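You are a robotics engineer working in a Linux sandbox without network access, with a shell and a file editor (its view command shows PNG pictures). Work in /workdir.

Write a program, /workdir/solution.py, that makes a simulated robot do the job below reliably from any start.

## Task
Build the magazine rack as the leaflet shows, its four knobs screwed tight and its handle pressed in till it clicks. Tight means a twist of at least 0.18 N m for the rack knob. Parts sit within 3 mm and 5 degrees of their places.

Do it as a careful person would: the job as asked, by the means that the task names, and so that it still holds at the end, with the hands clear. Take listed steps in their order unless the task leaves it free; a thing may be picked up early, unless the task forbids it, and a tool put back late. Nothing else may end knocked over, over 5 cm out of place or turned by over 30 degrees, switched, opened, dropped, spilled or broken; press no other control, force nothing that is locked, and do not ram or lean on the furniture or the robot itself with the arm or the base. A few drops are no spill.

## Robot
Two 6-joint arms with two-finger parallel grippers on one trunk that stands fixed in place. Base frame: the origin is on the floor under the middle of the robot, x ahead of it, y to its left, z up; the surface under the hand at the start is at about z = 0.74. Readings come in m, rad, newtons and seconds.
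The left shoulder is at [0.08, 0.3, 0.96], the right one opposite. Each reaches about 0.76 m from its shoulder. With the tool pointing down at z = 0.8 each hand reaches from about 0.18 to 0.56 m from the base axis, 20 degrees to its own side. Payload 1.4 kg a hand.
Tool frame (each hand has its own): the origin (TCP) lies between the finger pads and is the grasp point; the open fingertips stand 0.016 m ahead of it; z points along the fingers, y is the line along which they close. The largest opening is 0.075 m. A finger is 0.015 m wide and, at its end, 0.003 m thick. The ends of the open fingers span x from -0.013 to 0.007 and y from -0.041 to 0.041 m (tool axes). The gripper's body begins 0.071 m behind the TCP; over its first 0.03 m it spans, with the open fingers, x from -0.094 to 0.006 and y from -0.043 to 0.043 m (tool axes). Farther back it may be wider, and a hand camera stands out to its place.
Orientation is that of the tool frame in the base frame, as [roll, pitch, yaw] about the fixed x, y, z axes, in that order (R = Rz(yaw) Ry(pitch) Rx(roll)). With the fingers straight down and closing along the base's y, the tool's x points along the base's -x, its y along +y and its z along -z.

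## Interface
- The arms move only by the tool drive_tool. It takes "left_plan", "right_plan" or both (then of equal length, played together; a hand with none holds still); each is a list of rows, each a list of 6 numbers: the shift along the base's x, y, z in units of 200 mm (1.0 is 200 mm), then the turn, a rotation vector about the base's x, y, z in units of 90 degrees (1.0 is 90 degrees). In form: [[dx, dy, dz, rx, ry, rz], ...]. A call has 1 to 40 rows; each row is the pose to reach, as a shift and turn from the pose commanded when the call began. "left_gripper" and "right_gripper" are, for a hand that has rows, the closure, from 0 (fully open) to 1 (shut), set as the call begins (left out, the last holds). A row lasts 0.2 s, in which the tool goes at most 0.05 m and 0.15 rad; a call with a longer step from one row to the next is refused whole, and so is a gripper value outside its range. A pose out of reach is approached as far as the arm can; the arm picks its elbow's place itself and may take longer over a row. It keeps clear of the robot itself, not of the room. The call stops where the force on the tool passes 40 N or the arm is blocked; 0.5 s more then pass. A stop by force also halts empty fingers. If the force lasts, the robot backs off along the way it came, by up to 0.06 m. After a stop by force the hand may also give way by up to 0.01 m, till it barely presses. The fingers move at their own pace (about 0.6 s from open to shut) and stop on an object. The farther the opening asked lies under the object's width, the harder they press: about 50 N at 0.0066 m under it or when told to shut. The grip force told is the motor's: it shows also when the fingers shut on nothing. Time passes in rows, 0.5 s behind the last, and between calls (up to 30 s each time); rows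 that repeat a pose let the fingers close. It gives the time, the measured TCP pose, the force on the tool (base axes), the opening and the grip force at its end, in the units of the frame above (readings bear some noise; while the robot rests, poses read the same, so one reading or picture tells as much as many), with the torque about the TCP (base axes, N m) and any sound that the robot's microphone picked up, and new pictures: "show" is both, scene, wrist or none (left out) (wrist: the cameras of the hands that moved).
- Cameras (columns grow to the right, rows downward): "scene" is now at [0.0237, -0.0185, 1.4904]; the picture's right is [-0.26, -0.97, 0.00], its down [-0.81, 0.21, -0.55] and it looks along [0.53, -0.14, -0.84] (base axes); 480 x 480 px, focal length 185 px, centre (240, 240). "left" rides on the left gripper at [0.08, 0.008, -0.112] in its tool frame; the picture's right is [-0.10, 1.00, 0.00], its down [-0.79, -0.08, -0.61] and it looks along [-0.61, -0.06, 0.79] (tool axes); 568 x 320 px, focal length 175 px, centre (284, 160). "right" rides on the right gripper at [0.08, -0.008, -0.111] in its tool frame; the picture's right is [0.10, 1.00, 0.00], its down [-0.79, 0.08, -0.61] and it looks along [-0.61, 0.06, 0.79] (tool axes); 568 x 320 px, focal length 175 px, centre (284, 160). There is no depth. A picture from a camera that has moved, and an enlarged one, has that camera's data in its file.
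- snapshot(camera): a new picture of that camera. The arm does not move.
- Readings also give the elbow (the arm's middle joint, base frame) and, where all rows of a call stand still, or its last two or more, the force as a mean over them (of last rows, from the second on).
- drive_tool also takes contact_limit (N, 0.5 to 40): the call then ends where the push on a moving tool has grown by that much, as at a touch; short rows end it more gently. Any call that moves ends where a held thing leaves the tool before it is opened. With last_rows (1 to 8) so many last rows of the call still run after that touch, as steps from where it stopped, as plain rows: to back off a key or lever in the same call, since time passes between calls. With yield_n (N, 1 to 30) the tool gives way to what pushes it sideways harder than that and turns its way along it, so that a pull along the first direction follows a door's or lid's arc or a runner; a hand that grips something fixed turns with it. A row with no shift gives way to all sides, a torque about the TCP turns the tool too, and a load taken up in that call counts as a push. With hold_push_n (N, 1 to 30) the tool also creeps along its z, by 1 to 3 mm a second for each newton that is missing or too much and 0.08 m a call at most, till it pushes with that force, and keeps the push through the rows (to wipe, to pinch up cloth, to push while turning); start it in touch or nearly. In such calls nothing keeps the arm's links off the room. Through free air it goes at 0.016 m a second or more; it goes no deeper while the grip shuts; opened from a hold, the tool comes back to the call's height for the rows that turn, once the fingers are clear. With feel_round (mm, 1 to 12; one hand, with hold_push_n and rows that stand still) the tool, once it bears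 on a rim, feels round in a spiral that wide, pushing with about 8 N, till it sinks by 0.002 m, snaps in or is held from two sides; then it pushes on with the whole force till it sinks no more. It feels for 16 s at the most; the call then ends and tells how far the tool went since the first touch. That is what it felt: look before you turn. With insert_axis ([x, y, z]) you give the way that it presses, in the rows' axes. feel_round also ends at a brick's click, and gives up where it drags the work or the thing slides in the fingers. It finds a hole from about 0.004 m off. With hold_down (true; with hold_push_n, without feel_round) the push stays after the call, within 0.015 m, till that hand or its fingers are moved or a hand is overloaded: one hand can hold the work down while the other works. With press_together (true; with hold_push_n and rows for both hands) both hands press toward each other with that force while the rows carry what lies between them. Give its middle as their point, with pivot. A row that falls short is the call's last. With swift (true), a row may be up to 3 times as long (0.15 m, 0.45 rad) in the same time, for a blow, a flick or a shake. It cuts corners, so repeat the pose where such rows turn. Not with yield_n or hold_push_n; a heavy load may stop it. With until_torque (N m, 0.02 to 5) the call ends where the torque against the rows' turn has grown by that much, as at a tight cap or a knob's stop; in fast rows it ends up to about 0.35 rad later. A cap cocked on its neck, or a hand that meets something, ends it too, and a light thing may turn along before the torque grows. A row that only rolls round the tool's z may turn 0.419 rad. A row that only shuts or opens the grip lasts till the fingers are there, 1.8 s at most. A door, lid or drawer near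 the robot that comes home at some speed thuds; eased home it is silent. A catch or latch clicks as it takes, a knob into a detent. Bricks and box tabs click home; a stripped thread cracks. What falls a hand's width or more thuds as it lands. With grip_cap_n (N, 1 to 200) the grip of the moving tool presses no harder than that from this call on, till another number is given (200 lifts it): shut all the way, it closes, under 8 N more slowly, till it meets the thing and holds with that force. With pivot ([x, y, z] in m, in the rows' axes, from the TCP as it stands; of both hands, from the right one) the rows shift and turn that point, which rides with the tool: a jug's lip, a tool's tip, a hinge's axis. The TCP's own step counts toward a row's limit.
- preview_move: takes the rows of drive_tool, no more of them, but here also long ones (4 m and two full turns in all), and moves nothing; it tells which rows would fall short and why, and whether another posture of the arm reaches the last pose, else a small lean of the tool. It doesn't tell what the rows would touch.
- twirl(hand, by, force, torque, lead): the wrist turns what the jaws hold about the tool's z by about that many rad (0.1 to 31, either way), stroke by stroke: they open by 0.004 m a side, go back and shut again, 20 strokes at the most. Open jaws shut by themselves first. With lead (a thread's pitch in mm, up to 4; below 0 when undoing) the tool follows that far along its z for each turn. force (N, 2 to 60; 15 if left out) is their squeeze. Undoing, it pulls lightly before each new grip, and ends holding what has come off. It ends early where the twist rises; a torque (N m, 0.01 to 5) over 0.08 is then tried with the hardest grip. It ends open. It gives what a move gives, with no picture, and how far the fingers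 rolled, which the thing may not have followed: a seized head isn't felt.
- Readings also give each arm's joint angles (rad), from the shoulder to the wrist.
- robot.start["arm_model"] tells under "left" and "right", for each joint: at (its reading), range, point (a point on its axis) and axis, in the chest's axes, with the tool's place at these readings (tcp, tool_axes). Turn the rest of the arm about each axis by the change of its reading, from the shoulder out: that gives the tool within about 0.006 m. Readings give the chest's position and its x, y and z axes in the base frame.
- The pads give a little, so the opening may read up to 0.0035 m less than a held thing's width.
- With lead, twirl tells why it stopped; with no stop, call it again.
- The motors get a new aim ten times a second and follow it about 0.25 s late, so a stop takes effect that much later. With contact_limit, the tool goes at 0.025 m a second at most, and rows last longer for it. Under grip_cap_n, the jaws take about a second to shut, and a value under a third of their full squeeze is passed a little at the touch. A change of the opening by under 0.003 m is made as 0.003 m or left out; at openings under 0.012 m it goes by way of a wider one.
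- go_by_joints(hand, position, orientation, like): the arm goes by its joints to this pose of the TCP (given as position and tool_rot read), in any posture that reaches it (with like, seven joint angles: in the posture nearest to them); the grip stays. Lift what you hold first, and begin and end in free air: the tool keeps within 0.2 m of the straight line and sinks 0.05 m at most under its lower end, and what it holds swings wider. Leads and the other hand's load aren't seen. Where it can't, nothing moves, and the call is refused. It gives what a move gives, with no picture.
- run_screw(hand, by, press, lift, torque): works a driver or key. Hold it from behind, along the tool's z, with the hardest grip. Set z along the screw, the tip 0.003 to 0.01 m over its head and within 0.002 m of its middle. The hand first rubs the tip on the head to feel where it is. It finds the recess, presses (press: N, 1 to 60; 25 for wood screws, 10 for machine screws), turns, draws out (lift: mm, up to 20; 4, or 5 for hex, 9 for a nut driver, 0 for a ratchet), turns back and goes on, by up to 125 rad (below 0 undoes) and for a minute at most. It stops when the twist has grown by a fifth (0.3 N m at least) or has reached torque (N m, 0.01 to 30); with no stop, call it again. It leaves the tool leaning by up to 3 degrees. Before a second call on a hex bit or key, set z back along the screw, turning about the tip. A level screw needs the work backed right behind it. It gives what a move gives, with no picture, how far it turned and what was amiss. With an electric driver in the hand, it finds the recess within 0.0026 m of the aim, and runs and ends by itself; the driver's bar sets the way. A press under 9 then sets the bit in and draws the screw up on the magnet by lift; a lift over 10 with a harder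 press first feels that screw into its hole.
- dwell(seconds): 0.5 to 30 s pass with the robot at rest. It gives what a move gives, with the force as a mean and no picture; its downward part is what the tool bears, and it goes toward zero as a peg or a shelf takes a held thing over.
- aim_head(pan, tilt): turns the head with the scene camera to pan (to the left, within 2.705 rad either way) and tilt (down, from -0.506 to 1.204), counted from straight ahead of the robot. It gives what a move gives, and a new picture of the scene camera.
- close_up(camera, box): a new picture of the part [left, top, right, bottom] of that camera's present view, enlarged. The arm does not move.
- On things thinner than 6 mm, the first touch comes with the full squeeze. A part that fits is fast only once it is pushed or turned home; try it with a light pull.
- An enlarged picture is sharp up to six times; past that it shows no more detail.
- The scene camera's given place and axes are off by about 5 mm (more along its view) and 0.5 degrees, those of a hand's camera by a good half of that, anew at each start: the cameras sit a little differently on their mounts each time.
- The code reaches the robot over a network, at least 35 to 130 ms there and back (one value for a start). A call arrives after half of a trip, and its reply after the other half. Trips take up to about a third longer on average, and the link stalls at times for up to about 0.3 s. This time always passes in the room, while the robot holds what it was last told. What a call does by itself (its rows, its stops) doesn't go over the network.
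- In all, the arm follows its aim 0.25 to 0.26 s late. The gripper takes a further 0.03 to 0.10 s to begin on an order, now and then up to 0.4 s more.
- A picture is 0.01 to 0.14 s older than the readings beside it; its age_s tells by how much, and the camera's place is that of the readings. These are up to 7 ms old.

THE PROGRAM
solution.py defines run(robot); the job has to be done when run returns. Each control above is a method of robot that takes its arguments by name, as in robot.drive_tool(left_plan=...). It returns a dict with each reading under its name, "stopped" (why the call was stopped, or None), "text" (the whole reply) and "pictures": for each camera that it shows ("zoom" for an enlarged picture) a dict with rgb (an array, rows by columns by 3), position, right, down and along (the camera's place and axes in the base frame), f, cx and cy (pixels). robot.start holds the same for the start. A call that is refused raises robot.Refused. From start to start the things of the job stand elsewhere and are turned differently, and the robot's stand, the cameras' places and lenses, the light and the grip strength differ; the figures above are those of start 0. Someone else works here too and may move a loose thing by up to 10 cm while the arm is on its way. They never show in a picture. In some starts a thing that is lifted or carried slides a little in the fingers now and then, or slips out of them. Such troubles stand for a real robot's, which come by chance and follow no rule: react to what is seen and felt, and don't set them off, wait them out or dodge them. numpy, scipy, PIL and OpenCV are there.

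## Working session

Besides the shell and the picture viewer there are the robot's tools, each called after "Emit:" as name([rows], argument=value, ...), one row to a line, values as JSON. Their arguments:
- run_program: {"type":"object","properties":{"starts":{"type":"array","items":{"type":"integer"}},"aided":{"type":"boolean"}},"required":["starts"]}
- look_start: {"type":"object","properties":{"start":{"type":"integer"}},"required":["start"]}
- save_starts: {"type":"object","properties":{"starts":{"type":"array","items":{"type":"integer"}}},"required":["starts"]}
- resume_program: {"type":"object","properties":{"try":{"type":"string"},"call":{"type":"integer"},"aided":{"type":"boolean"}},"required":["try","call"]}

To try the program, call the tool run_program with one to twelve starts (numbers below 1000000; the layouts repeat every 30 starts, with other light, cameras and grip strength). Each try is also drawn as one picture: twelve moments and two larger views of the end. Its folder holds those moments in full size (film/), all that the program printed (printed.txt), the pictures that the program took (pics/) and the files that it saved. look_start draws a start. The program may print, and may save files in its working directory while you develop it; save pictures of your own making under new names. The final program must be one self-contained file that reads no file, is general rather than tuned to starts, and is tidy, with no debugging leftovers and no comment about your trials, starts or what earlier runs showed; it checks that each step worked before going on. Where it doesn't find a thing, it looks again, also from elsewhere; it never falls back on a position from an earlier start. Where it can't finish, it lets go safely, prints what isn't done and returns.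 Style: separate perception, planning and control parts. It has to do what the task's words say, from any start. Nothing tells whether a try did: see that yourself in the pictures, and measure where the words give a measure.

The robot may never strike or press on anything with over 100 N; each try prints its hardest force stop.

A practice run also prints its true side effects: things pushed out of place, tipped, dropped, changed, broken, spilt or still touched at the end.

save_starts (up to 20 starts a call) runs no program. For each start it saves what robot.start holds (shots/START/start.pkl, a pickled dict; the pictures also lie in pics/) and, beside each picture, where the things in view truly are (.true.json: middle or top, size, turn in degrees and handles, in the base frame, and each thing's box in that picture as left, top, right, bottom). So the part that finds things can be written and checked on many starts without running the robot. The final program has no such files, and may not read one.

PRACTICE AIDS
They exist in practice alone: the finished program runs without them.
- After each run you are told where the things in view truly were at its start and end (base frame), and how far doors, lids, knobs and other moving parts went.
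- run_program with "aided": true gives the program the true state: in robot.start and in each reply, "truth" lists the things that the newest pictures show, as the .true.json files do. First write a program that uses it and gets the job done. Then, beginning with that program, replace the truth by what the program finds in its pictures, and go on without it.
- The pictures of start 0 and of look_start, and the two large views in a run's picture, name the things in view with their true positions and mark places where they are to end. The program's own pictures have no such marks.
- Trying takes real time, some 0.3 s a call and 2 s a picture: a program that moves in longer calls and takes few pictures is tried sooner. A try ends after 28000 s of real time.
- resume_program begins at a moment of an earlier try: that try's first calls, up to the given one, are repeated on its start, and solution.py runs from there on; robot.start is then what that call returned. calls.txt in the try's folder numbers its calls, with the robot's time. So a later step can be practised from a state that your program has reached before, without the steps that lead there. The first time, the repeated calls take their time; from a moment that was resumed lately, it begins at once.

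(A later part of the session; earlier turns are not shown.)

```bash
cd /workdir; cat src/p6_job.py
```

```text
# =============================================================================
# JOB
# =============================================================================

# Where to aim, in units of a part's play, as one try after another fails to go in.
AIMS = [(0, 0)] * 3 + [(1, 0), (-1, 0), (0, 1), (0, -1)]


class Builder:
    ATTEMPTS, MOST_STEPS = 6, 80
    # Twists as read. The least has the 0.18 N m asked for, the wrist's friction and the reading's scatter in it.
    TWIST_LEAST, TWIST_WANTED = 0.33, 0.43
    PUSH_FIRM, PUSH_MOST = 24, 33

    def __init__(self, robot):
        self.world = World({side: Hand(side, (0.06, y, 0.96)) for side, y in (("left", 0.3), ("right", -0.3))})
        self.hands = list(self.world.hands.values())
        self.eyes = Eyes(robot, self.world)
        self.arms = Arms(robot, self.world, self.eyes.calibrations)
        self.preparations = [("clear the view", self.wake), ("find the parts", self.get_bearings),
                             ("place the base", self.bring_base)]
        self.setbacks = (Trouble, robot.Refused, np.linalg.LinAlgError)
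        self.fastened = []
        self.checked = False

    def open_steps(self):
        """The steps that are still to do, in the leaflet's order."""
        world = self.world
        steps = self.preparations + [("set a spindle", self.set_spindle)] * len(world.free_seats(SPINDLE))
        steps += [("set a rail", self.set_rail, seat) for seat in world.free_seats(RAIL)]
        for name, step, shape in (("screw a knob tight", self.screw_knob, KNOB),
                                  ("press in the handle", self.set_handle, HANDLE)):
            steps += [(name, step, seat) for seat in SEATS[shape] if world.seated(shape, seat) not in self.fastened]
        return steps + [("check the rack", self.inspect)] * (not self.checked)

    def next_step(self):
        """The first open step, unless the hands are free and a part has to be found or turned up before it."""
        world, steps = self.world, []
        if len(self.preparations) <= 1 and all(hand.load is None for hand in self.hands):
            steps += [(f"find a {body.name}", self.search, body) for body in world.wanted()]
            steps += [(f"turn a {part.name} up", self.lay_anew, part)
                      for part in world.waiting(RAIL) + world.waiting(KNOB) if toppled(part)]
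        return (steps + self.open_steps())[0]

    def build(self):
        """Works through the steps, trying each again after a fresh look if it fails."""
        name, failures = "begin", 0
        for _ in range(self.MOST_STEPS):
            if not self.open_steps() or failures >= self.ATTEMPTS:
                break
            try:
                if failures:
                    self.recover()
                name, step, *arguments = self.next_step()
                step(*arguments)
            except self.setbacks as trouble:
                print(f"Trouble while trying to {name}: {trouble}.")
                failures += 2 if isinstance(trouble, NoPlan) else 1
            else:
                self.preparations, failures = [rest for rest in self.preparations if rest[0] != name], 0
                STEP(self, name)
        if self.open_steps():
            self.give_up()

    # ---- Getting ready, and getting out of trouble

    def wake(self):
        """Lifts the hands out from among the things and draws them aside."""
        arms, (left, right) = self.arms, self.hands
        self.eyes.open({hand.side: arms.reading(hand) for hand in self.hands})
        arms.open(right, 0.03)
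        paths = {right: [shift(0, 0.02, 0.04) @ right.tool.pose, shift(-0.02, 0.04, 0.09) @ right.tool.pose],
                 left: [raised(left.tool.pose, 0.04), shift(-0.02, 0, 0.09) @ left.tool.pose]}
        arms.drive(paths, SLOW)
        drawn_in = {hand: hand.kinematics.foot * (1, 0.9, 1) + (0.19, 0, 0.08) for hand in self.hands}
        arms.drive({hand: [tool_pose(place, 0, 15 * DEG), rest_pose(hand)] for hand, place in drawn_in.items()}, FAST)

    def get_bearings(self):
        """Finds the things, and learns from them where the cameras and the hands truly are."""
        world = self.world
        for _ in range(2):
            self.eyes.survey(world.kit)
            self.eyes.level_scene_camera()
            if not world.missing:
                break
        for hand in self.hands:
            heading = hand.kinematics.heading_to(world.things()[0].place)
            place = hand.kinematics.foot + (0.29 * np.cos(heading), 0.29 * np.sin(heading), 0.05)
            self.arms.travel(hand, tool_pose(place, heading, 10 * DEG), MAX_OPENING)
            self.eyes.measure_mount(hand)
            self.eyes.look(hand)
            self.park(hand)

    def park(self, *hands):
        for hand in hands:
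            if norm(hand.tool.place - rest_pose(hand)[:3, 3]) > 0.03:
                self.arms.travel(hand, rest_pose(hand))

    def make_way(self, hand, *poses):
        """Parks a hand unless it is well to its own side of where the other one is to work."""
        if min(hand.outward * (hand.tool.place[1] - pose[1, 3]) for pose in poses) < 0.2:
            self.park(hand)

    def post(self, hand, lookout):
        if span(difference(hand.tool.pose, lookout)) > 0.03:
            self.arms.travel(hand, lookout)
            self.eyes.look(hand)

    def witness(self, hand, pose):
        """Has a hand look at a pose on the base from the side."""
        middle = self.world.base.place + 0.1 * UP
        aside = max(0.42, hand.outward * (pose[1, 3] - middle[1]) + 0.33)
        self.post(hand, plan_lookout(hand, middle, aside, self.world.obstacles()))

    def withdraw(self, hand):
        """Lets go of what is not a load, and rises if it is among the things."""
        if hand.load is None and hand_gap(hand.tool.pose, hand.opening, self.world.obstacles(hand)) > 0.03:
            return
        if hand.load is None and self.arms.squeezes(hand):
            self.arms.open(hand, hand.opening + 0.014)
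        self.arms.move(hand, above(hand, hand.tool.pose, np.clip(1.02 - hand.tool.place[2], 0, 0.05)))

    def recover(self):
        for hand in self.hands:
            self.withdraw(hand)
        self.park(*[hand for hand in self.hands if hand.load is None])
        self.eyes.survey(self.world.holders)

    def search(self, body):
        """Has all cameras look for a thing: where the head sees the like of it, where it was last, and all over."""
        eyes, cameras = self.eyes, [self.eyes.scene] + [hand.camera for hand in self.hands]
        self.park(*self.hands)
        likely = [site[:2, 3] for site in eyes.spot(body, eyes.scene)[:1]]
        for place in (*likely, body.place[:2], (0.5, 0), (0.5, -0.3), (0.5, 0.3)):
            self.park(*self.hands)
            for hand in self.hands:
                with suppress(NoPlan):
                    self.post(hand, plan_lookout(hand, np.r_[place, TABLE_Z], 0.25, self.world.obstacles(hand)))
            if any(eyes.examine(body, site) for camera in cameras for site in eyes.spot(body, camera)):
                CHECK(self, [body])
                self.park(*self.hands)
                return
        raise NoPlan(f"the {body.name} is nowhere to be seen")

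    def lay_anew(self, part):
        """Gives a fallen part a quarter turn or more room; how it lies then has to be seen anew."""
        arms = self.arms
        hand, take, opening, put = plan_relaying(self.world, part)
        spot = put @ inverse(take) @ part.pose
        self.park(self.world.partner(hand))
        self.take(hand, part, take, opening)
        self.touch_down(hand, spot)
        arms.move(hand, raised(hand.tool.pose, 8 * MM * abs(put[2, 1])))
        self.release(hand, part.pose)
        self.world.lose(part)
        back = hand.tool.pose @ shift(z=-0.025)
        arms.move(hand, back, raised(back, HANDLING[part.shape].rise))

    def put_back(self, hand):
        """Returns the load to where it was taken from."""
        arms, source, rise = self.arms, hand.source, HANDLING[hand.load.shape].rise
        self.make_way(self.world.partner(hand), source.pose)
        arms.travel(hand, holding(hand, source.pose, rise))
        for aside in AIMS:
            aim = source.pose @ shift(*np.multiply(aside, 2 * MM))
            arms.line_up(hand, aim, rise)
            with suppress(Trouble):
                self.eyes.sight(hand, aim, looseness=1.5)
            arms.line_up(hand, aim, rise)
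            arms.feel(hand, holding(hand, aim, -2 * MM), 15)
            if peg_offsets(hand.load, aim)[:, 2].max() < 0.015:
                break
        self.release(hand, source.pose, source.parent)
        arms.move(hand, above(hand, hand.tool.pose, rise))

    def give_up(self):
        """Empties the hands, draws them clear and tells what is left to do."""
        for action, hand in itertools.product((self.withdraw, self.put_back, self.park), self.hands):
            try:
                if hand.load is not None or action != self.put_back:
                    action(hand)
            except self.setbacks as trouble:
                print(f"Trouble while letting go: {trouble}.")
        for name, count in Counter(name for name, *_ in self.open_steps()).items():
            print(f"Not done: {name}" + f" ({count} times)" * (count > 1))

    # ---- Taking and placing

    def reach_round(self, hand, body, pose, opening, rise):
        """Brings the open fingers down round a part."""
        arms, grip = self.arms, inverse(body.pose) @ pose
        arms.open(hand, opening)
        arms.travel(hand, above(hand, pose, rise))
        self.eyes.watch(hand, body)
        arms.settle(hand, above(hand, body.pose @ grip, rise), 2.5 * MM)
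        arms.move(hand, raised(body.pose @ grip, 5 * MM), rests=1)
        self.eyes.watch(hand, body)
        arms.settle(hand, body.pose @ grip, 1.5 * MM)

    def take(self, hand, part, pose, opening):
        """Grips a part and lifts it."""
        rise, grip = HANDLING[part.shape].rise, inverse(part.pose) @ pose
        hand.tried.append(pose)
        self.reach_round(hand, part, pose, opening, rise)
        self.arms.shut(hand)
        if not grips(hand, part):
            self.arms.open(hand, opening)
            self.arms.move(hand, above(hand, hand.tool.pose, rise))
            if part.parent is None:
                self.world.lose(part)
            raise Trouble(f"the fingers missed the {part.name}")
        beside = to_twist(inverse(hand.tool.pose) @ part.pose @ grip) * (1, 0, 1, 0, 1, 0)
        hand.load, hand.source, hand.tried = part, Body("source", pose=part.local, parent=part.parent), []
        part.put(hand.tool.pose @ from_twist(beside) @ inverse(grip), hand.tool)
        self.arms.move(hand, raised(hand.tool.pose, rise))

    def fetch(self, parts, seats, stroke=0):
        """Takes one of the parts that can go on to one of the seats, unless one is held already; returns the hand."""
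        for hand in self.hands:
            if hand.load in parts:
                return hand
            if hand.load is not None:
                self.put_back(hand)
        if parts and parts[0].shape in (RAIL, KNOB) and all(cramped(self.world, part) for part in parts):
            self.lay_anew(parts[0])
            self.search(parts[0])
        hand, part, pose, opening = plan_fetch(self.world, parts, seats, stroke)
        self.make_way(self.world.partner(hand), part.pose, *seats)
        self.take(hand, part, pose, opening)
        return hand

    def touch_down(self, hand, spot):
        """Lowers the load till it stands at a spot, which tells how deep it lies in the fingers."""
        load = hand.load
        self.arms.travel(hand, holding(hand, spot, 0.02))
        self.eyes.look(hand)
        self.arms.feel(hand, holding(hand, spot, -7 * MM), 15)
        self.eyes.look(hand)
        LOG('   touch', TW(difference(spot, load.pose)))
        load.put(raised(load.pose, spot[2, 3] - load.place[2]), hand.tool)

    def release(self, hand, pose, parent=None):
        self.arms.ease(hand)
        load, hand.load = hand.load, None
        load.put(pose, parent)
        self.arms.open(hand, HANDLING[load.shape].opening)
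        return load

    def lower_in(self, hand, pose):
        """Lines the load up over its pose on the base and lowers it till it is seen to have gone in."""
        arms, base, load = self.arms, self.world.base, hand.load
        handling, seat = HANDLING[load.shape], inverse(base.pose) @ pose

        def offsets(aim):
            self.eyes.sight(hand, base.pose @ seat)
            LOG('   offsets', 1000 * peg_offsets(load, base.pose @ aim).ravel(), round(lean_of(load.pose) / DEG, 1)); CHECK(self, [load, base])
            return peg_offsets(load, base.pose @ aim)

        self.witness(self.world.partner(hand), pose)
        arms.travel(hand, holding(hand, pose, handling.depth + 0.014))
        self.eyes.sight(hand, pose, looseness=1.5)
        for aside in AIMS:
            aim = shift(*np.multiply(aside, handling.play)) @ seat
            for _ in range(3):
                arms.line_up(hand, base.pose @ aim, handling.depth + 4 * MM)
                if norm(offsets(aim)[:, :2]).max() < handling.play:
                    break
            for push in handling.pushes:
                arms.feel(hand, holding(hand, base.pose @ aim, push), 15)
                height = offsets(seat)[:, 2].max()
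                if height < handling.home:
                    return base.pose @ seat
                if height > handling.depth - 2.5 * MM:
                    break
                aim = seat
            arms.move(hand, raised(hand.tool.pose, handling.depth + 8 * MM - peg_offsets(load, pose)[:, 2].min()))
        raise Trouble(f"the {load.name} does not go in")

    def mount(self, parts, seats):
        """Fetches one of the parts and lowers it onto one of the base's seats; returns the hand and the pose."""
        hand = self.fetch(parts, [self.world.base.pose @ seat for seat in seats])
        return hand, self.lower_in(hand, plan_leave(self.world, hand, [self.world.base.pose @ seat for seat in seats]))

    def leave(self, hand, pose):
        """Lets go of a part on the base, rises clear of it and sees that it has stayed."""
        part = self.release(hand, pose, self.world.base)
        self.arms.move(hand, raised(hand.tool.pose, HANDLING[part.shape].rise))
        self.eyes.verify(hand, [part])
        CHECK(self, [part, self.world.base])

    # ---- Step 1: the base

    def bring_base(self):
        """Slides the base to where both hands reach it, and sets the knobs where they can be taken later."""
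        world = self.world
        for _ in range(3):
            way = plan_base_way(world)
            if span(difference(world.base.pose, way[-1])) < 0.02:
                break
            self.move_knobs([knob for knob in world.waiting(KNOB) if in_the_way(world, knob, way)], way)
            self.drag_base(way)
        if yaw_of(world.base.pose) < 0:
            world.base.put(world.base.pose @ turn(z=np.pi))
        awkward = [knob for knob in world.waiting(KNOB)
                   if not handy(world, knob.pose, finished_beads(world, world.base.pose, [knob]))]
        self.move_knobs(awkward, [world.base.pose])

    def move_knobs(self, knobs, way):
        for knob in knobs:
            with suppress(NoPlan):
                self.move_knob([knob], free_spots(self.world, knob, way))

    def move_knob(self, knobs, spots, parent=None):
        hand = self.fetch(knobs, spots)
        spot = plan_leave(self.world, hand, spots)
        self.touch_down(hand, spot)
        knob = self.release(hand, shift(*hand.load.place), parent)
        self.arms.move(hand, raised(hand.tool.pose, HANDLING[KNOB].rise))
        self.eyes.watch(hand, knob)

    def drag_base(self, way):
        """Takes a post in each hand and draws the base along the way, as far as they reach."""
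        arms, base = self.arms, self.world.base
        holds, count = plan_drag(self.world, way)
        self.park(*self.hands)
        for hand, hold in holds.items():
            self.reach_round(hand, base, base.pose @ hold, POST_OPENING, POST_RISE)
        for hand in holds:
            arms.shut(hand, 30)
        if any(abs(hand.opening - POST_WIDTH) > 3 * MM for hand in holds):
            raise Trouble("the fingers missed a post")
        poses = [raised(pose, 4 * MM) for pose in [base.pose] + way[:count]] + [way[count - 1]]
        arms.drive({hand: [pose @ hold for pose in poses] for hand, hold in holds.items()}, SLOW, rests=1)
        lags = [sum(norm(hand.tool.place - (pose @ hold)[:3, 3]) for hand, hold in holds.items()) for pose in way]
        base.put(way[np.argmin(lags)])
        for hand in holds:
            arms.open(hand, POST_OPENING)
        arms.drive({hand: [above(hand, hand.tool.pose, POST_RISE)] for hand in holds}, SLOW)
        self.park(*self.hands)
        if not self.eyes.locate(base):
            raise Trouble("the base did not come along")
        self.eyes.survey(self.world.holders)

    # ---- Steps 2 and 3: the spindles and the rails

    def set_spindle(self):
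        world = self.world
        spindles = sorted(world.waiting(SPINDLE), key=lambda spindle: norm(spindle.place - world.base.place))
        fallen = [spindle for spindle in spindles if spindle.parent is None]
        self.leave(*self.mount(spindles, world.free_seats(SPINDLE)[:None if fallen else 1]))

    def set_rail(self, seat):
        self.leave(*self.mount(self.world.waiting(RAIL), [seat]))

    # ---- Step 4: the knobs

    def screw_knob(self, seat):
        if self.world.seated(KNOB, seat) is None:
            self.start_knob(seat)
        knob = self.world.seated(KNOB, seat)
        hand, stroke = plan_strokes(self.world, knob)
        if norm(hand.tool.place - knob.place) > 0.03:
            self.withdraw(self.world.partner(hand))
            self.make_way(self.world.partner(hand), knob.pose)
            self.reach_round(hand, knob, knob.pose @ stroke[0], HANDLING[KNOB].opening, HANDLING[KNOB].rise)
        self.run_down(hand, knob, stroke)
        self.tighten(hand, knob, stroke)
        self.fastened.append(knob)
        self.arms.move(hand, above(hand, hand.tool.pose, HANDLING[KNOB].rise))

    def start_knob(self, seat):
        """Sets a knob on its stud and turns it, pressing, till the thread has taken it."""
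        world, base = self.world, self.world.base
        try:
            hand = self.fetch(world.waiting(KNOB), [base.pose @ seat], FIRST_STROKE)
        except NoPlan:
            on_rails = [base.pose @ shift(share * seat[0, 3], y, RAIL_TOP)
                        for share in (0.5, 0.25, 0) for y in (ROW_Y, -ROW_Y)]
            self.move_knob(world.waiting(KNOB), on_rails, base)
            hand = self.fetch(world.waiting(KNOB), [base.pose @ seat], FIRST_STROKE)
        pose = plan_leave(world, hand, [base.pose @ seat], FIRST_STROKE)
        self.touch_down(hand, shift(*base.pose[:3, 0] * -0.025 * np.sign(seat[0, 3])) @ pose)
        pose = self.lower_in(hand, pose)
        stroke = [holding(hand, pose @ inverse(like), 2 * MM) for like in HANDLING[KNOB].likes[:FIRST_STROKE + 1]]
        self.arms.move(hand, *stroke, pace=FAST, pressing=True)
        self.release(hand, raised(pose, 5.5 * MM), base)

    def swing_back(self, hand, knob, stroke):
        """Takes the open fingers back to the start of the stroke; returns how high the knob stands over the rail."""
        arms, base = self.arms, self.world.base
        poses = [knob.pose @ grip for grip in stroke]
        here = np.argmin([span(difference(hand.tool.pose, pose)) for pose in poses])
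        if span(difference(hand.tool.pose, poses[here])) > 0.02 or not grips(hand, knob):
            arms.open(hand, HANDLING[KNOB].opening)
            arms.move(hand, poses[here], pace=FAST)
        if arms.swing(hand, poses[here::-1], 0.038):
            raise Trouble("the fingers caught on something")
        fit = self.eyes.look(hand, {base: sliding(base, 2 * MM, 0.7 * DEG), knob: freedom((0, 0, 2 * MM))})
        if fit.share([knob]) < 0.3:
            raise Trouble("the knob is not on its stud")
        LOG('   height', round((knob.local[2, 3] - RAIL_TOP) * 1000, 1), 'centre', TW(difference(knob.pose @ stroke[0], hand.tool.pose))); CHECK(self, [knob])
        arms.settle(hand, knob.pose @ stroke[0], 3.5 * MM)
        return knob.local[2, 3] - RAIL_TOP

    def run_down(self, hand, knob, stroke):
        """Spins a knob down to the rail with a light grip, which slips once it is there."""
        height = self.swing_back(hand, knob, stroke)
        for _ in range(int(np.ceil(height / THREAD_PITCH * 2 * np.pi / sweep_of(stroke)))):
            self.arms.swing(hand, [knob.pose @ grip for grip in stroke], 0, pressing=True, grip_cap_n=12)
            height = self.swing_back(hand, knob, stroke)
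        if height > 4 * MM:
            raise Trouble("the knob does not run down")

    def tighten(self, hand, knob, stroke):
        for _ in range(100 // len(stroke)):
            self.arms.settle(hand, knob.pose @ stroke[0], 1.5 * MM)
            self.arms.shut(hand)
            twist = self.wrench(hand, knob, stroke)
            self.arms.open(hand, HANDLING[KNOB].opening)
            LOG('   peak', twist)
            if twist >= self.TWIST_LEAST:
                knob.local[2, 3] = RAIL_TOP
                return
            self.swing_back(hand, knob, stroke)
        raise Trouble("the knob does not come tight")

    def wrench(self, hand, knob, stroke):
        """One slow stroke with the full grip, in small steps once the knob resists; returns the twist felt at rest."""
        arms, twist = self.arms, 0.0
        poses = [knob.pose @ turn(z=-angle) @ stroke[0] for angle in np.arange(0, sweep_of(stroke), 2.5 * DEG)]
        if grips(hand, knob):
            arms.drive({hand: poses}, 1.5 * SLOW, rests=3, pressing=True, until_torque=0.15)
        here = np.argmin([span(difference(hand.tool.pose, pose)) for pose in poses])
        for pose in poses[here + 1:][:20]:
            if twist < self.TWIST_WANTED and grips(hand, knob):
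                arms.move(hand, pose, pace=FAST, rests=3, pressing=True)
                twist = max(twist, arms.twist_felt(hand))
        return twist

    # ---- Step 5: the handle

    def set_handle(self, seat):
        arms, handle = self.arms, self.world.handle
        if self.world.seated(HANDLE, seat) is None:
            self.fetch(self.world.waiting(HANDLE), [self.world.base.pose @ seat])
            arms.clicked = False
            self.leave(*self.mount([handle], [seat]))
        hand, pose = plan_press(self.world)
        self.make_way(self.world.partner(hand), pose)
        self.reach_round(hand, handle, raised(pose, 3 * MM), ASTRIDE, 0.03)
        pose = hand.tool.pose
        for depth in np.arange(8, 40, 3) * MM:
            stopped = arms.drive({hand: [raised(pose, -depth)]}, CREEP, rests=2, pressing=True)
            if stopped or arms.push_felt(hand) > (self.PUSH_FIRM if arms.clicked else self.PUSH_MOST):
                break
        arms.drive({hand: [raised(pose, 0.01)]}, SLOW)  # this may stop as the grip leaves the fingertips
        arms.move(hand, raised(pose, 0.03))
        if not arms.clicked:
            raise Trouble("the handle does not click")
        self.fastened.append(handle)

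    def inspect(self):
        """Looks the rack over from the head and from both ends, and draws the hands clear."""
        base = self.world.base
        for hand in self.hands:
            self.witness(hand, base.pose)
        self.eyes.verify(self.hands[0], [part for part in self.world.things(base) if part is not base])
        self.park(*self.hands)
        self.checked = True


def run(robot):
    Builder(robot).build()
```

```bash
cd /workdir; cat src/p4_plan.py
```

```text
# =============================================================================
# PLANNING
# =============================================================================

JOINT_MARGIN = 0.09
FINGER_SOLIDS = finger_shape(1).solids
FINGER_CORNERS = np.vstack([solid.corners for solid in FINGER_SOLIDS])
HAND_CORNERS = np.array([corner for low, high in HAND_BLOCKS for corner in itertools.product(*zip(low, high))])


def gap_between(beads, others):
    low, high = beads[:, :3].min(0), beads[:, :3].max(0)
    others = others[box_distance(others[:, :3], low, high) < 0.1]
    return (cdist(beads[:, :3], others[:, :3]) - beads[:, 3:] - others[:, 3]).min(initial=0.05)


def fingertip_level(pose, opening):
    finger = FINGER_CORNERS + (0, opening / 2, 0)
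    return apply(pose, [finger, finger * (1, -1, 1)])[..., 2].min()


def hand_gap(pose, opening, beads):
    """The least distance from a hand to the beads, up to 0.05 m."""
    local = apply(inverse(pose), beads[:, :3])
    near = box_distance(local, np.array([-0.1, -0.065, -0.2]), np.array([0.11, 0.065, 0.02])) < 0.05 + beads[:, 3]
    local, radii = local[near], beads[near, 3]
    gaps = box_distance(local[:, None], HAND_BLOCKS[:, 0], HAND_BLOCKS[:, 1]).min(1)
    folded = np.c_[local[:, 0], abs(local[:, 1]) - opening / 2, local[:, 2], np.ones(len(local))]
    under = fingertip_level(pose, opening) - beads[near, 2]
    for solid in FINGER_SOLIDS:
        gaps = np.minimum(gaps, np.maximum((folded @ solid.planes.T).max(1), under))
    return (gaps - radii).min(initial=0.05)


def arm_gap(hand, pose, opening, beads, load=None):
    """The least distance from an arm, its hand and its load (beads in the tool frame) to the beads."""
    _, fore, link, _ = hand.kinematics.links(hand.kinematics.joints(pose))
    limbs = np.vstack([apply(fore, np.outer(np.linspace(0, Kinematics.FORE, 9), UP)),
                       apply(link, [(x, 0, z) for x in (0, -0.05) for z in (0.035, Kinematics.LINK)])])
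    gap = min(hand_gap(pose, opening, beads), gap_between(np.c_[limbs, np.full(len(limbs), 0.04)], beads),
              apply(pose, HAND_CORNERS)[:, 2].min() - TABLE_Z)
    if load is not None:
        gap = min(gap, gap_between(np.c_[apply(pose, load[:, :3]), load[:, 3]], beads))
    return gap


def line(start, end, pitch=0.015):
    """Poses along the straight way from one pose to another, without the first."""
    twist = difference(start, end)
    count = int(max(norm(twist[:3]), 0.2 * norm(twist[3:])) / pitch) + 1
    return [displaced(start, twist * (k + 1) / count) for k in range(count)]


def holding(hand, pose, height=0.0):
    """The tool pose that has a hand's load at some height over a pose."""
    return raised(pose, height) @ inverse(hand.load.local)


def in_reach(hand, *poses):
    return all(hand.margin(pose) > JOINT_MARGIN for pose in poses)


def leaned_into_reach(hand, pose):
    """The pose, leaning away from the shoulder no more than is needed to reach it, or None."""
    heading = hand.kinematics.heading_to(pose[:3, 3])
    for lean in np.arange(0, 66, 5) * DEG:
        leaning = displaced(pose, np.r_[0, 0, 0, lean * np.sin(heading), -lean * np.cos(heading), 0])
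        if in_reach(hand, leaning):
            return leaning
    return None


def above(hand, pose, height):
    """A pose to come down from, or to rise to."""
    over = leaned_into_reach(hand, raised(pose, height))
    return raised(pose, height) if over is None else over


def plan_route(world, hand, goal):
    """Poses that lead a hand to the goal round or over the things, with its load by choice well over the table."""
    kinematics, start, beads = hand.kinematics, hand.tool.pose, world.obstacles(hand)
    load = None if hand.load is None else hand.load.beads(hand.load.local)
    ends = np.array([kinematics.joints(start), kinematics.joints(goal)])
    lows = np.vstack([(0, 0, FINGERTIP)] + ([] if load is None else [load[:, :3]]))

    def gap(pose):
        return min(arm_gap(hand, pose, hand.opening, beads, load), apply(pose, lows)[:, 2].min() - TABLE_Z)

    stops = []
    for end in (start, goal):
        inward = unit((kinematics.foot - end[:3, 3]) * (1, 1, 0))
        stops += [shift(*(inward * back + UP * up)) @ end for back in (0, 0.06, 0.14)
                  for up in (0, 0.03, 0.07, 0.12, 0.17, 0.23, 0.3) if back + up > 0 and end[2, 3] + up < 1.22]
    stops = [leaned_into_reach(hand, stop) for stop in stops]
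    nodes = np.vstack([ends] + [kinematics.joints(stop) for stop in stops if stop is not None and gap(stop) > 0])
    weights = np.array([0.45, 0.45, 0.35, 0.25, 0.2, 0.15])
    end_gaps, end_places = np.array([gap(start), gap(goal)]), np.array([start[:3, 3], goal[:3, 3]])

    def leg(a, b):
        count = int(norm((nodes[b] - nodes[a]) * weights) / 0.015) + 1
        return [kinematics.links(joints)[3] for joints in np.linspace(nodes[a], nodes[b], count + 1)[1:]]

    def toll(poses):
        """The price of passing close to things; near the ends the hand may be as close as it is there."""
        total = 0.0
        for pose in poses:
            away = norm((end_places - pose[:3, 3]) * (1, 1, 0.2))
            room, allowed = gap(pose), (end_gaps - 3 * MM + 0.1 * away).min()
            if room < min(4 * MM, allowed):
                return np.inf
            total += 2 * max(0.03 - room, 0) + 500 * max(min(10 * MM, allowed) - room, 0)
            total += 0 if load is None else 0.3 * max(0.08 - world.inset(pose[:3, 3]), 0)
        return total

    costs = cdist(nodes * weights, nodes * weights) + 0.02
    checked = np.zeros(costs.shape, bool)
    while True:
        distances, before = dijkstra(costs, indices=0, return_predecessors=True)
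        if np.isinf(distances[1]):
            raise Trouble(f"the {hand.side} hand has no clear way")
        chain = [1]
        while chain[0] != 0:
            chain.insert(0, before[chain[0]])
        pairs = list(zip(chain, chain[1:]))
        if all(checked[pair] for pair in pairs):
            return [pose for pair in pairs for pose in leg(*pair)][:-1] + [goal]
        for a, b in pairs:
            if not checked[a, b]:
                costs[a, b] = costs[b, a] = costs[a, b] + toll(leg(a, b))
                checked[a, b] = checked[b, a] = True


def rest_pose(hand):
    """Drawn back and turned aside, out of the scene camera's view of the table."""
    heading = hand.outward * 55 * DEG
    return tool_pose(hand.kinematics.foot + (0.25 * np.cos(heading), 0.25 * np.sin(heading), 0.08), heading, 20 * DEG)


def overhead_gap(pose, opening, beads):
    """The least distance from a hand to the beads as it goes straight up from a pose."""
    high = beads[beads[:, 2] > pose[2, 3]]
    return hand_gap(pose, opening, np.vstack([high - (0, 0, drop, 0) for drop in np.arange(0.03, 0.2, 0.03)]))


def merit(hand, pose, opening, beads, rise, caution=1.0):
    """How good a pose is to come down to from some height: minus infinity if it is out of reach or blocked."""
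    margin = min(hand.margin(pose), hand.margin(raised(pose, rise))) if pose[2, 2] < 0.2 else 0
    if margin < caution * JOINT_MARGIN:
        return -np.inf
    gap = min(arm_gap(hand, raised(pose, height), opening, beads) for height in (0, rise / 2, rise))
    if gap < caution * 3 * MM or overhead_gap(raised(pose, rise), opening, beads) < caution * 5 * MM:
        return -np.inf
    wrist = abs(hand.kinematics.joints(pose)[4:]).sum()
    failures = sum(span(difference(pose, other)) < 0.15 for other in hand.tried)
    return min(gap, 18 * MM) / (6 * MM) + min(margin, 0.22) / 0.1 - 0.3 * wrist - 0.5 * failures ** 2


def best_of(options, complaint):
    """The first choice among those options that can be carried out at all."""
    options = [option for option in options if option[0] > -np.inf]
    if not options:
        raise NoPlan(complaint)
    return first_choice(options)


def plan_lookout(hand, target, aside, beads):
    """A pose above all things from which a hand's camera sees a place from the side and, by choice, from beyond."""
    options = []
    for beyond, skew, roll in itertools.product(np.arange(0.12, -0.2, -0.06), (0, 20, 35), range(-30, 61, 15)):
        eye = np.array([target[0] + beyond, target[1] + hand.outward * aside, TABLE_Z + 0.33])
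        sight = unit(target - eye)
        pointing = tool_pose(eye, np.arctan2(sight[1], sight[0]), np.arccos(-sight[2]))
        past_fingers = turn(x=-hand.outward * skew * DEG) @ turn(y=(14 + skew / 2) * DEG)
        pose = pointing @ turn(z=hand.outward * roll * DEG) @ past_fingers @ shift(*-hand.camera.local[:3, 3])
        options.append((merit(hand, pose, hand.opening, beads, 0) + 20 * beyond - abs(roll) / 60, pose))
    return best_of(options, f"the {hand.side} hand has no place to look from")[0]


# ---- The base

def base_gap(world, pose, beads):
    """The room round the base at a pose, on the table and beside the beads."""
    beside = (distance_beside(beads[:, :3], pose, BASE_SIZE) - beads[:, 3]).min()
    return min(beside, 4 * (4 * MM + world.inset(footprint(pose, BASE_SIZE)).min()))


def plan_base_way(world):
    """Poses that slide the base to where both hands can work over it from straight above."""
    beads = world.obstacles(but=world.things(world.base) + world.knobs)
    beads = beads[beads[:, 2] < TABLE_Z + 0.05]
    feet = [hand.kinematics.foot[:2] for hand in world.hands.values()]
    places = [(x, y, yaw * DEG) for x in np.arange(0.33, 0.5, 0.006) for y in np.arange(-0.12, 0.121, 0.008)
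              for yaw in range(78, 103, 4)]

    def cost(x, y, yaw):
        pose = on_table(x, y, yaw)
        gap = base_gap(world, pose, beads)
        stretch = cdist(apply(pose, [(*post, 0) for post in POSTS])[:, :2], feet).min(1).max()
        flaws = ((x - 0.33) / 0.05, y / 0.05, (yaw - np.pi / 2) / (8 * DEG),
                 max(stretch - 0.43, 0) / 0.02, max(0.035 - gap, 0) / 0.012)
        return np.square(flaws).sum() + 1000 * max(0.01 - gap, 0)

    goal = np.array(min(places, key=lambda place: cost(*place)))
    start = np.r_[world.base.place[:2], yaw_of(world.base.pose)]
    goal[2] = start[2] + wrap(goal[2] - start[2], np.pi)

    def way(via):
        stops = [on_table(*place) for place in (start, via, goal)]
        return line(stops[0], stops[1], 0.012) + line(stops[1], stops[2], 0.012)

    def way_cost(poses):
        return 0.1 * len(poses) + sum((max(0.02 - base_gap(world, pose, beads), 0) / 0.01) ** 2 for pose in poses)

    vias = [(x, (start[1] + goal[1]) / 2 + aside, yaw) for x in np.linspace(start[0], goal[0], 5)
            for aside in np.arange(-0.06, 0.061, 0.015) for yaw in np.linspace(start[2], goal[2], 5)]
    return min(map(way, vias), key=way_cost)


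POST_GRIP_HEIGHT, POST_OPENING, POST_RISE = 0.118, 0.040, 0.07


def post_holds(world, hand, post, way):
    """A hand's holds on a post: for each its merit, how many poses of the way it can go, and its pose on the base."""
    base, options = world.base, [(-np.inf, 0, None)]
    place = apply(base.pose, (*post, POST_GRIP_HEIGHT))
    around, own = world.obstacles(but=world.things(base)), np.vstack([body.beads() for body in world.things(base)])
    beads = np.vstack([around, own[norm(own[:, :2] - place[:2]) > 0.012]])
    for tilt, aside in itertools.product(range(15, 60, 10), range(-75, 76, 15)):
        pose = tool_pose(place, hand.kinematics.heading_to(place) + aside * DEG, tilt * DEG)
        worth, hold = merit(hand, pose, POST_OPENING, beads, 0.02), inverse(base.pose) @ pose
        if worth > -np.inf:
            path = (step @ hold for step in way)
            free = (in_reach(hand, step) and hand_gap(step, POST_OPENING, around) > 8 * MM for step in path)
            options.append((worth - tilt / 40, len(list(itertools.takewhile(bool, free))), hold))
    return options


def plan_drag(world, way):
    """A hold for each hand on a post, one at either end of the base, and how many poses of the way they can go."""
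    hands, plans = (world.hands["left"], world.hands["right"]), []
    options = {(hand, post): post_holds(world, hand, post, way) for hand in hands for post in POSTS}
    for left, right in itertools.product(POSTS, POSTS):
        both = [options[key] for key in zip(hands, (left, right))]
        count = min(max(far for _, far, _ in holds) for holds in both)
        first, last = (apply(pose, (*left, 0)) - apply(pose, (*right, 0)) for pose in (world.base.pose, way[-1]))
        if left[0] != right[0] and count and first[1] > -0.03 and last[1] > 0:
            lasting = [[(worth, worth, hold) for worth, far, hold in holds if far >= count] for holds in both]
            worths, holds = zip(*map(first_choice, lasting))
            plans.append((10 * count + sum(worths), dict(zip(hands, holds)), count))
    return best_of(plans, "the posts of the base are out of reach")


# ---- Taking and placing the parts

def knob_hold(tilt):
    """The fingers' lowest corner stays just over the knob's foot, and close to its axis."""
    height = 4 * MM + FINGERTIP * np.cos(tilt) + FINGER_EDGE * np.sin(tilt)
    return tool_pose((-0.009 * np.sin(tilt), 0, height), 0, tilt)


@dataclass
class Handling:
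    """How a kind of part is gripped and fitted."""

    width: float  # between the pads
    opening: float  # of the fingers as they come and go
    rise: float  # frees it from its holder or seat
    likes: list  # the motions that leave it the same
    holds: list  # tool poses in its frame, each after its cost
    pegs: list  # its points that have to meet their holes or studs
    depth: float  # how high over its seat they meet them
    play: float  # how far aside they may be and still go in
    pushes: tuple  # the heights over its seat that it is pushed toward, one after the other
    home: float  # under this height over its seat it has gone in

    def opening_with(self, caution):
        return self.width + caution * (self.opening - self.width)


TILTS = np.arange(0, 56, 5) * DEG
STEEP_TILTS = np.array([55, 62, 70, 80, 90]) * DEG  # for parts that have fallen over
END_FOR_END = shift(z=SPINDLE_LENGTH) @ turn(x=np.pi)
HANDLING = {
    SPINDLE: Handling(
        width=SPINDLE_WIDTH, opening=0.028, rise=0.05, likes=spins(24) + [END_FOR_END @ spin for spin in spins(24)],
        holds=[(4 * abs(tilt - 10 * DEG) + 80 * abs(height - 0.112), tool_pose(UP * height, 0, tilt))
               for tilt in (*TILTS[2:10], *STEEP_TILTS, *-STEEP_TILTS) for height in (0.112, 0.128, 0.088)],
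        pegs=[(0, 0, 0)], depth=BASE_SIZE[2] - HOLE_FLOOR, play=2.2 * MM,
        pushes=(-3 * MM, -7 * MM), home=3 * MM),
    RAIL: Handling(
        width=RAIL_SIZE[1], opening=0.04, rise=0.05, likes=spins(2),
        holds=[(3 * tilt + 60 * abs(x), tool_pose((x, 0, 0.019), 0, tilt))
               for tilt in TILTS for x in np.arange(-0.09, 0.1, 0.03)],
        pegs=[(x, 0, 0) for x in (-POST_X, POST_X)], depth=STUD_TOP - POST_TOP, play=1.3 * MM,
        pushes=(23.5 * MM, -4 * MM, -9 * MM), home=2 * MM),
    KNOB: Handling(
        width=KNOB_SIZE[0] + MM, opening=0.042, rise=0.04, likes=spins(24),
        holds=[(4 * tilt, knob_hold(tilt)) for tilt in TILTS],
        pegs=[(0, 0, 0)], depth=STUD_TOP - RAIL_TOP, play=1.3 * MM,
        pushes=(1.5 * MM,), home=7.3 * MM),
    HANDLE: Handling(
        width=GRIP_WIDTH, opening=0.045, rise=0.06, likes=spins(2),
        holds=[(3 * tilt + 60 * abs(x) + 8 * abs(roll), shift(x, 0, GRIP_HEIGHT) @ turn(x=roll) @ turn(y=np.pi - tilt))
               for tilt in TILTS for x in (0, -0.035) for roll in np.arange(-90, 91, 15) * DEG],
        pegs=[(x, 0, 0) for x in (-LEG_X, LEG_X)], depth=BASE_SIZE[2] - HOLE_FLOOR, play=2.2 * MM,
        pushes=(8 * MM, -3 * MM, -7 * MM), home=4 * MM),
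}
BEST_MERIT = 5.2
LEAST_CAUTION = 0.4
FIRST_STROKE = 8  # of a knob's like turns


def grips(hand, part):
    """Whether the opening of shut fingers is that of a part; their pads give a little."""
    width = HANDLING[part.shape].width
    askew = abs(part.pose[:3, 2] @ hand.tool.pose[:3, 1]) > 0.3
    return (min(part.shape.size[2], width) if askew else width) - 4 * MM < hand.opening < width + 2 * MM


def peg_offsets(part, pose):
    pegs = HANDLING[part.shape].pegs
    return apply(part.pose, pegs) - apply(pose, pegs)


def best_take(hand, shape, pose, hold, beads, caution=1.0):
    """The merit and the tool pose to take a part with a hold, the fingertips staying over what it rests on."""
    handling = HANDLING[shape]
    opening = handling.opening_with(caution)
    levels = apply(pose, shape.corners)[:, 2]
    floor = levels.min() + min(3.1 * MM, 0.16 * np.ptp(levels))
    options = [(-np.inf, None)]
    for take in (pose @ like @ hold for like in handling.likes):
        if take[2, 2] < -0.4 and abs(take[2, 1]) < 0.45:
            take = raised(take, max(floor - fingertip_level(take, opening), 0))
            options.append((merit(hand, take, opening, beads, handling.rise, caution), take))
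    return max(options, key=lambda option: option[0])


def best_leave(hand, shape, grip, seats, beads, stroke, caution=1.0):
    """The merit and the pose for a held part at one of the seats, the first ones by choice, with room for a stroke."""
    handling, options = HANDLING[shape], [(-np.inf, None)]
    rise = handling.depth + 0.015 if stroke else handling.rise
    for rank, seat in enumerate(seats):
        poses = [seat @ like for like in handling.likes]
        merits = [merit(hand, pose @ grip, handling.opening, beads, rise, caution) for pose in poses]
        merits = np.min([np.roll(merits, k) for k in range(stroke + 1)], 0)
        options.append((merits.max() - 0.3 * rank, poses[merits.argmax()]))
    return max(options, key=lambda option: option[0])


def plan_fetch(world, parts, seats, stroke=0, caution=1.0):
    """The hand, the part, the tool pose and the opening to take it with, such that it can go on to one of the seats."""
    options = [(-np.inf,)]
    for part, hand in itertools.product(parts if seats else [], world.hands.values()):
        beads, handling = world.obstacles(but=[part]), HANDLING[part.shape]
        for cost, hold in sorted(handling.holds, key=lambda option: option[0]):
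            cost += 8 * norm(part.place - seats[0][:3, 3])
            if 2 * BEST_MERIT - cost < max(option[0] for option in options):
                break
            worth, take = best_take(hand, part.shape, part.pose, hold, beads, caution)
            if worth > -np.inf:
                worth += best_leave(hand, part.shape, inverse(part.pose) @ take, seats, beads, stroke, caution)[0]
                options.append((worth - cost, hand, part, take, handling.opening_with(caution)))
    if caution > LEAST_CAUTION and max(option[0] for option in options) == -np.inf:
        return plan_fetch(world, parts, seats, stroke, LEAST_CAUTION)
    return best_of(options, f"no {parts[0].name} can be brought to its place" if parts else "a part is missing")


def plan_leave(world, hand, seats, stroke=0):
    """The pose in which a hand can best put its load on one of the seats."""
    load, beads = hand.load, world.obstacles(but=[hand.load])
    option = best_leave(hand, load.shape, inverse(load.local), seats, beads, stroke, LEAST_CAUTION / 2)
    return best_of([option], f"the {load.name} cannot be brought to its place")[0]


# ---- Knobs and rails that have fallen

def toppled(part):
    return lean_of(part.pose) > 45 * DEG


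def cramped(world, part):
    """Whether neither hand can take a part with any of its usual holds."""
    beads = world.obstacles(but=[part])
    return all(best_take(hand, part.shape, part.pose, hold, beads, LEAST_CAUTION)[0] == -np.inf
               for _, hold in HANDLING[part.shape].holds for hand in world.hands.values())


def roomy_motions(world, part, beads, reach):
    """Some level motions that bring a part to places with room round them, at about some reach from an arm."""
    feet = [hand.kinematics.foot[:2] for hand in world.hands.values()]
    tall, middle = beads[beads[:, 2] > TABLE_Z + 0.05, :2], part.middle

    def flaw(motion):
        place, moved = apply(motion, middle), part.beads(motion @ part.pose)
        room = min(gap_between(moved, beads), world.inset(moved[:, :3]).min() - 0.03)
        room += 0.2 * min(norm(tall - place[:2]).min(), 0.16)
        return 0.05 * norm(place - middle) + 1.5 * (cdist([place[:2]], feet).min() - reach) ** 2 - room

    steps = np.arange(-0.3, 0.31, 0.05)
    places = [(*(middle[:2] + step), TABLE_Z + Mark.LEVEL) for step in itertools.product(steps, steps)]
    return sorted((shift(*place) @ spin @ shift(*-middle) for place in places for spin in spins(8)), key=flaw)[:48]


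def layings(hand, part, take, motions, beads):
    """The options to take a part with a tool pose and, after one of the motions, to put it on the table."""
    handling, opening = HANDLING[part.shape], HANDLING[part.shape].opening_with(0.7)
    worth = merit(hand, take, opening, beads, handling.rise, LEAST_CAUTION)
    for motion in motions if worth > -np.inf else []:
        motion = raised(motion, TABLE_Z - apply(motion @ part.pose, part.shape.corners)[:, 2].min())
        put, room = motion @ take, gap_between(part.beads(motion @ part.pose), beads)
        later = min(merit(hand, put @ shift(z=-back), handling.opening, beads, handling.rise) for back in (0, 0.025))
        if later > -np.inf and room > 0.012:
            stretch = norm((put[:3, 3] - hand.kinematics.foot)[:2])
            yield worth + later + 40 * room - 20 * max(stretch - 0.4, 0), hand, take, opening, put


def rightings(world, part, beads):
    """The options to put a part down so far turned that it drops on its next face."""
    middle = part.middle
    motions = [motion for reach in (0.34, 0.55) for motion in roomy_motions(world, part, beads, reach)]
    if lean_of(part.pose) < 135 * DEG:
        axes = [unit(np.cross(part.pose[:3, 2], UP))]
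    else:
        axes = [(part.pose @ spin)[:3, 0] for spin in spins(6 if part.shape is KNOB else 2)]
    headings = (-np.pi / 2, np.pi / 2) if part.shape is KNOB else (0, np.pi)
    for axis, angle in itertools.product(axes, np.array([62, 75, 90]) * DEG):
        turned = [motion @ shift(*middle) @ turn(*axis * angle) @ shift(*-middle) for motion in motions]
        for hand, heading, tilt in itertools.product(world.hands.values(), headings, np.arange(-40, 51, 10) * DEG):
            take = tool_pose(middle, np.arctan2(axis[1], axis[0]) + heading, tilt) @ shift(z=5 * MM - FINGERTIP)
            yield from ((worth + 10 * angle, *rest) for worth, *rest in layings(hand, part, take, turned, beads))


def freeings(world, part, beads):
    """The options to take a part in whatever way there is room for and to put it down as it lies, the best first."""
    opening, rise = HANDLING[part.shape].opening_with(0.7), HANDLING[part.shape].rise
    motions, options = roomy_motions(world, part, beads, 0.34), []
    ends, count = ((0,), 24) if part.shape is KNOB else ((0, -0.07, 0.07, -POST_X, POST_X), 2)
    for hand, x, roll in itertools.product(world.hands.values(), ends, np.arange(-30, 31, 15) * DEG):
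        place = part.middle + x * part.pose[:3, 0]
        takes = [tool_pose(place, yaw_of(part.pose), 0) @ spin @ turn(x=roll) @ turn(y=-tilt)
                 for spin in spins(count) for tilt in np.arange(-40, 51, 10) * DEG]
        takes = [raised(take, place[2] - 9 * MM - fingertip_level(take, opening)) for take in takes]
        take = max(takes, key=lambda pose: merit(hand, pose, opening, beads, rise, LEAST_CAUTION))
        cost = 20 * abs(x) + 6 * abs(roll)
        options += [(worth - cost, *rest) for worth, *rest in layings(hand, part, take, motions, beads)]
    return sorted(options, key=lambda option: -option[0])


def plan_relaying(world, part):
    """The hand, its pose and opening to take a part, and its pose to put it down turned up or with room for that."""
    beads = world.obstacles(but=[part])
    options = list(rightings(world, part, beads)) if toppled(part) else []
    if options:
        return first_choice(options)
    for _, hand, take, opening, put in freeings(world, part, beads)[:40]:
        laid = Body(part.name, part.shape, put @ inverse(take) @ part.pose)
        if not toppled(laid) or any(rightings(world, laid, beads)):
            return hand, take, opening, put
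    raise NoPlan(f"a {part.name} lies where it cannot be taken as it should")


# ---- The knobs

def finished_beads(world, pose, but=()):
    """The obstacles as they will be once the rack stands at a pose."""
    rack = [(BASE, np.eye(4))] + [(shape, seat) for shape in (RAIL, KNOB) for seat in SEATS[shape]]
    return np.vstack([world.obstacles(but=[world.base, *world.spindles, *world.rails, *but])]
                     + [Body("part", shape, pose @ seat).beads() for shape, seat in rack])


def handy(world, pose, beads):
    """Whether some hand could take a knob that stands at a pose from nearly straight above."""
    return any(best_take(hand, KNOB, pose, hold, beads)[0] > 2
               for hand in world.hands.values() for _, hold in HANDLING[KNOB].holds[:4:3])


def distance_from_way(places, way):
    return np.min([distance_beside(places, pose, BASE_SIZE) for pose in way], 0)


def in_the_way(world, knob, way):
    now = distance_from_way(knob.place, [world.base.pose])
    return distance_from_way(knob.place, way) < min(0.026, now - MM)


def free_spots(world, knob, way):
    """Poses on the table, beside the base's way, where a knob can wait for its turn; the best first."""
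    now, later = world.obstacles(but=[knob]), finished_beads(world, way[-1], [knob])
    spots = np.array([(x, y, TABLE_Z) for x in np.arange(0.25, 0.6, 0.015) for y in np.arange(-0.6, 0.6, 0.015)])
    low = now[now[:, 2] < TABLE_Z + 0.05]
    beside = (cdist(spots[:, :2], low[:, :2]) - low[:, 3]).min(1)
    room = np.min([beside, distance_from_way(spots, way), world.inset(spots)], 0)
    safety, options = 60 * np.minimum(room, 0.055) + 8 * np.minimum(world.inset(spots), 0.11), []
    for hand in world.hands.values():
        foot = hand.kinematics.foot
        crowd = sum(other.place[1] * foot[1] > 0 and not in_the_way(world, other, way)
                    for other in world.waiting(KNOB) if other is not knob)
        appeal = safety - norm(spots - knob.place) - 70 * (norm((spots - foot)[:, :2]) - 0.33) ** 2
        appeal[(room < 0.032) | (spots[:, 1] * foot[1] < 0)] = -np.inf
        for _ in range(6):
            k = appeal.argmax()
            if appeal[k] > -np.inf and handy(world, shift(*spots[k]), later):
                options.append((appeal[k] - 2 * (crowd >= 2), shift(*spots[k])))
            appeal[norm(spots - spots[k]) < 0.035] = -np.inf
    return [spot for _, spot in sorted(options, key=lambda option: -option[0])]


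def plan_strokes(world, knob):
    """The hand to turn a knob on its stud, and its poses in the knob's frame along one clockwise stroke."""
    handling, options = HANDLING[KNOB], []
    beads = world.obstacles(but=[knob, world.base, *world.spindles, *world.rails])
    for hand, (cost, hold) in itertools.product(world.hands.values(), handling.holds[:8]):
        ahead = hand.kinematics.heading_to(knob.place) - yaw_of(knob.pose)
        poses = [shift(z=2 * MM) @ turn(z=ahead + angle) @ hold for angle in np.linspace(88, -88, 11) * DEG]
        merits = [merit(hand, knob.pose @ pose, handling.opening, beads, 0.01) for pose in poses]
        for free, stroke in itertools.groupby(zip(merits, poses), key=lambda option: option[0] > -np.inf):
            merits, stroke = zip(*stroke)
            if free and len(stroke) > 3:
                options.append((len(stroke) + 0.5 * min(merits) - cost, hand, stroke))
    return best_of(options, "a knob cannot be turned")


def sweep_of(stroke):
    return -wrap(yaw_of(stroke[-1] @ inverse(stroke[0])))


# ---- The handle

ASTRIDE = 0.013


def plan_press(world):
    """The hand to press the handle down, and its pose with the fingertips astride the grip."""
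    beads, options = world.obstacles(but=[world.handle]), []
    top = UP * (GRIP_HEIGHT + np.sqrt(GRIP_WIDTH ** 2 - ASTRIDE ** 2) / 2)
    for hand, like, tilt in itertools.product(world.hands.values(), spins(2), np.arange(-15, 46, 5) * DEG):
        back = FINGERTIP + FINGER_EDGE * abs(np.tan(tilt))
        pose = world.handle.pose @ like @ tool_pose(top, 0, tilt) @ shift(z=-back)
        lever = norm((apply(pose, Kinematics.WRIST) - apply(world.handle.pose, top))[:2])
        options.append((merit(hand, pose, ASTRIDE, beads, 0.03) - 30 * lever, hand, pose))
    return best_of(options, "the top of the handle is out of reach")
```

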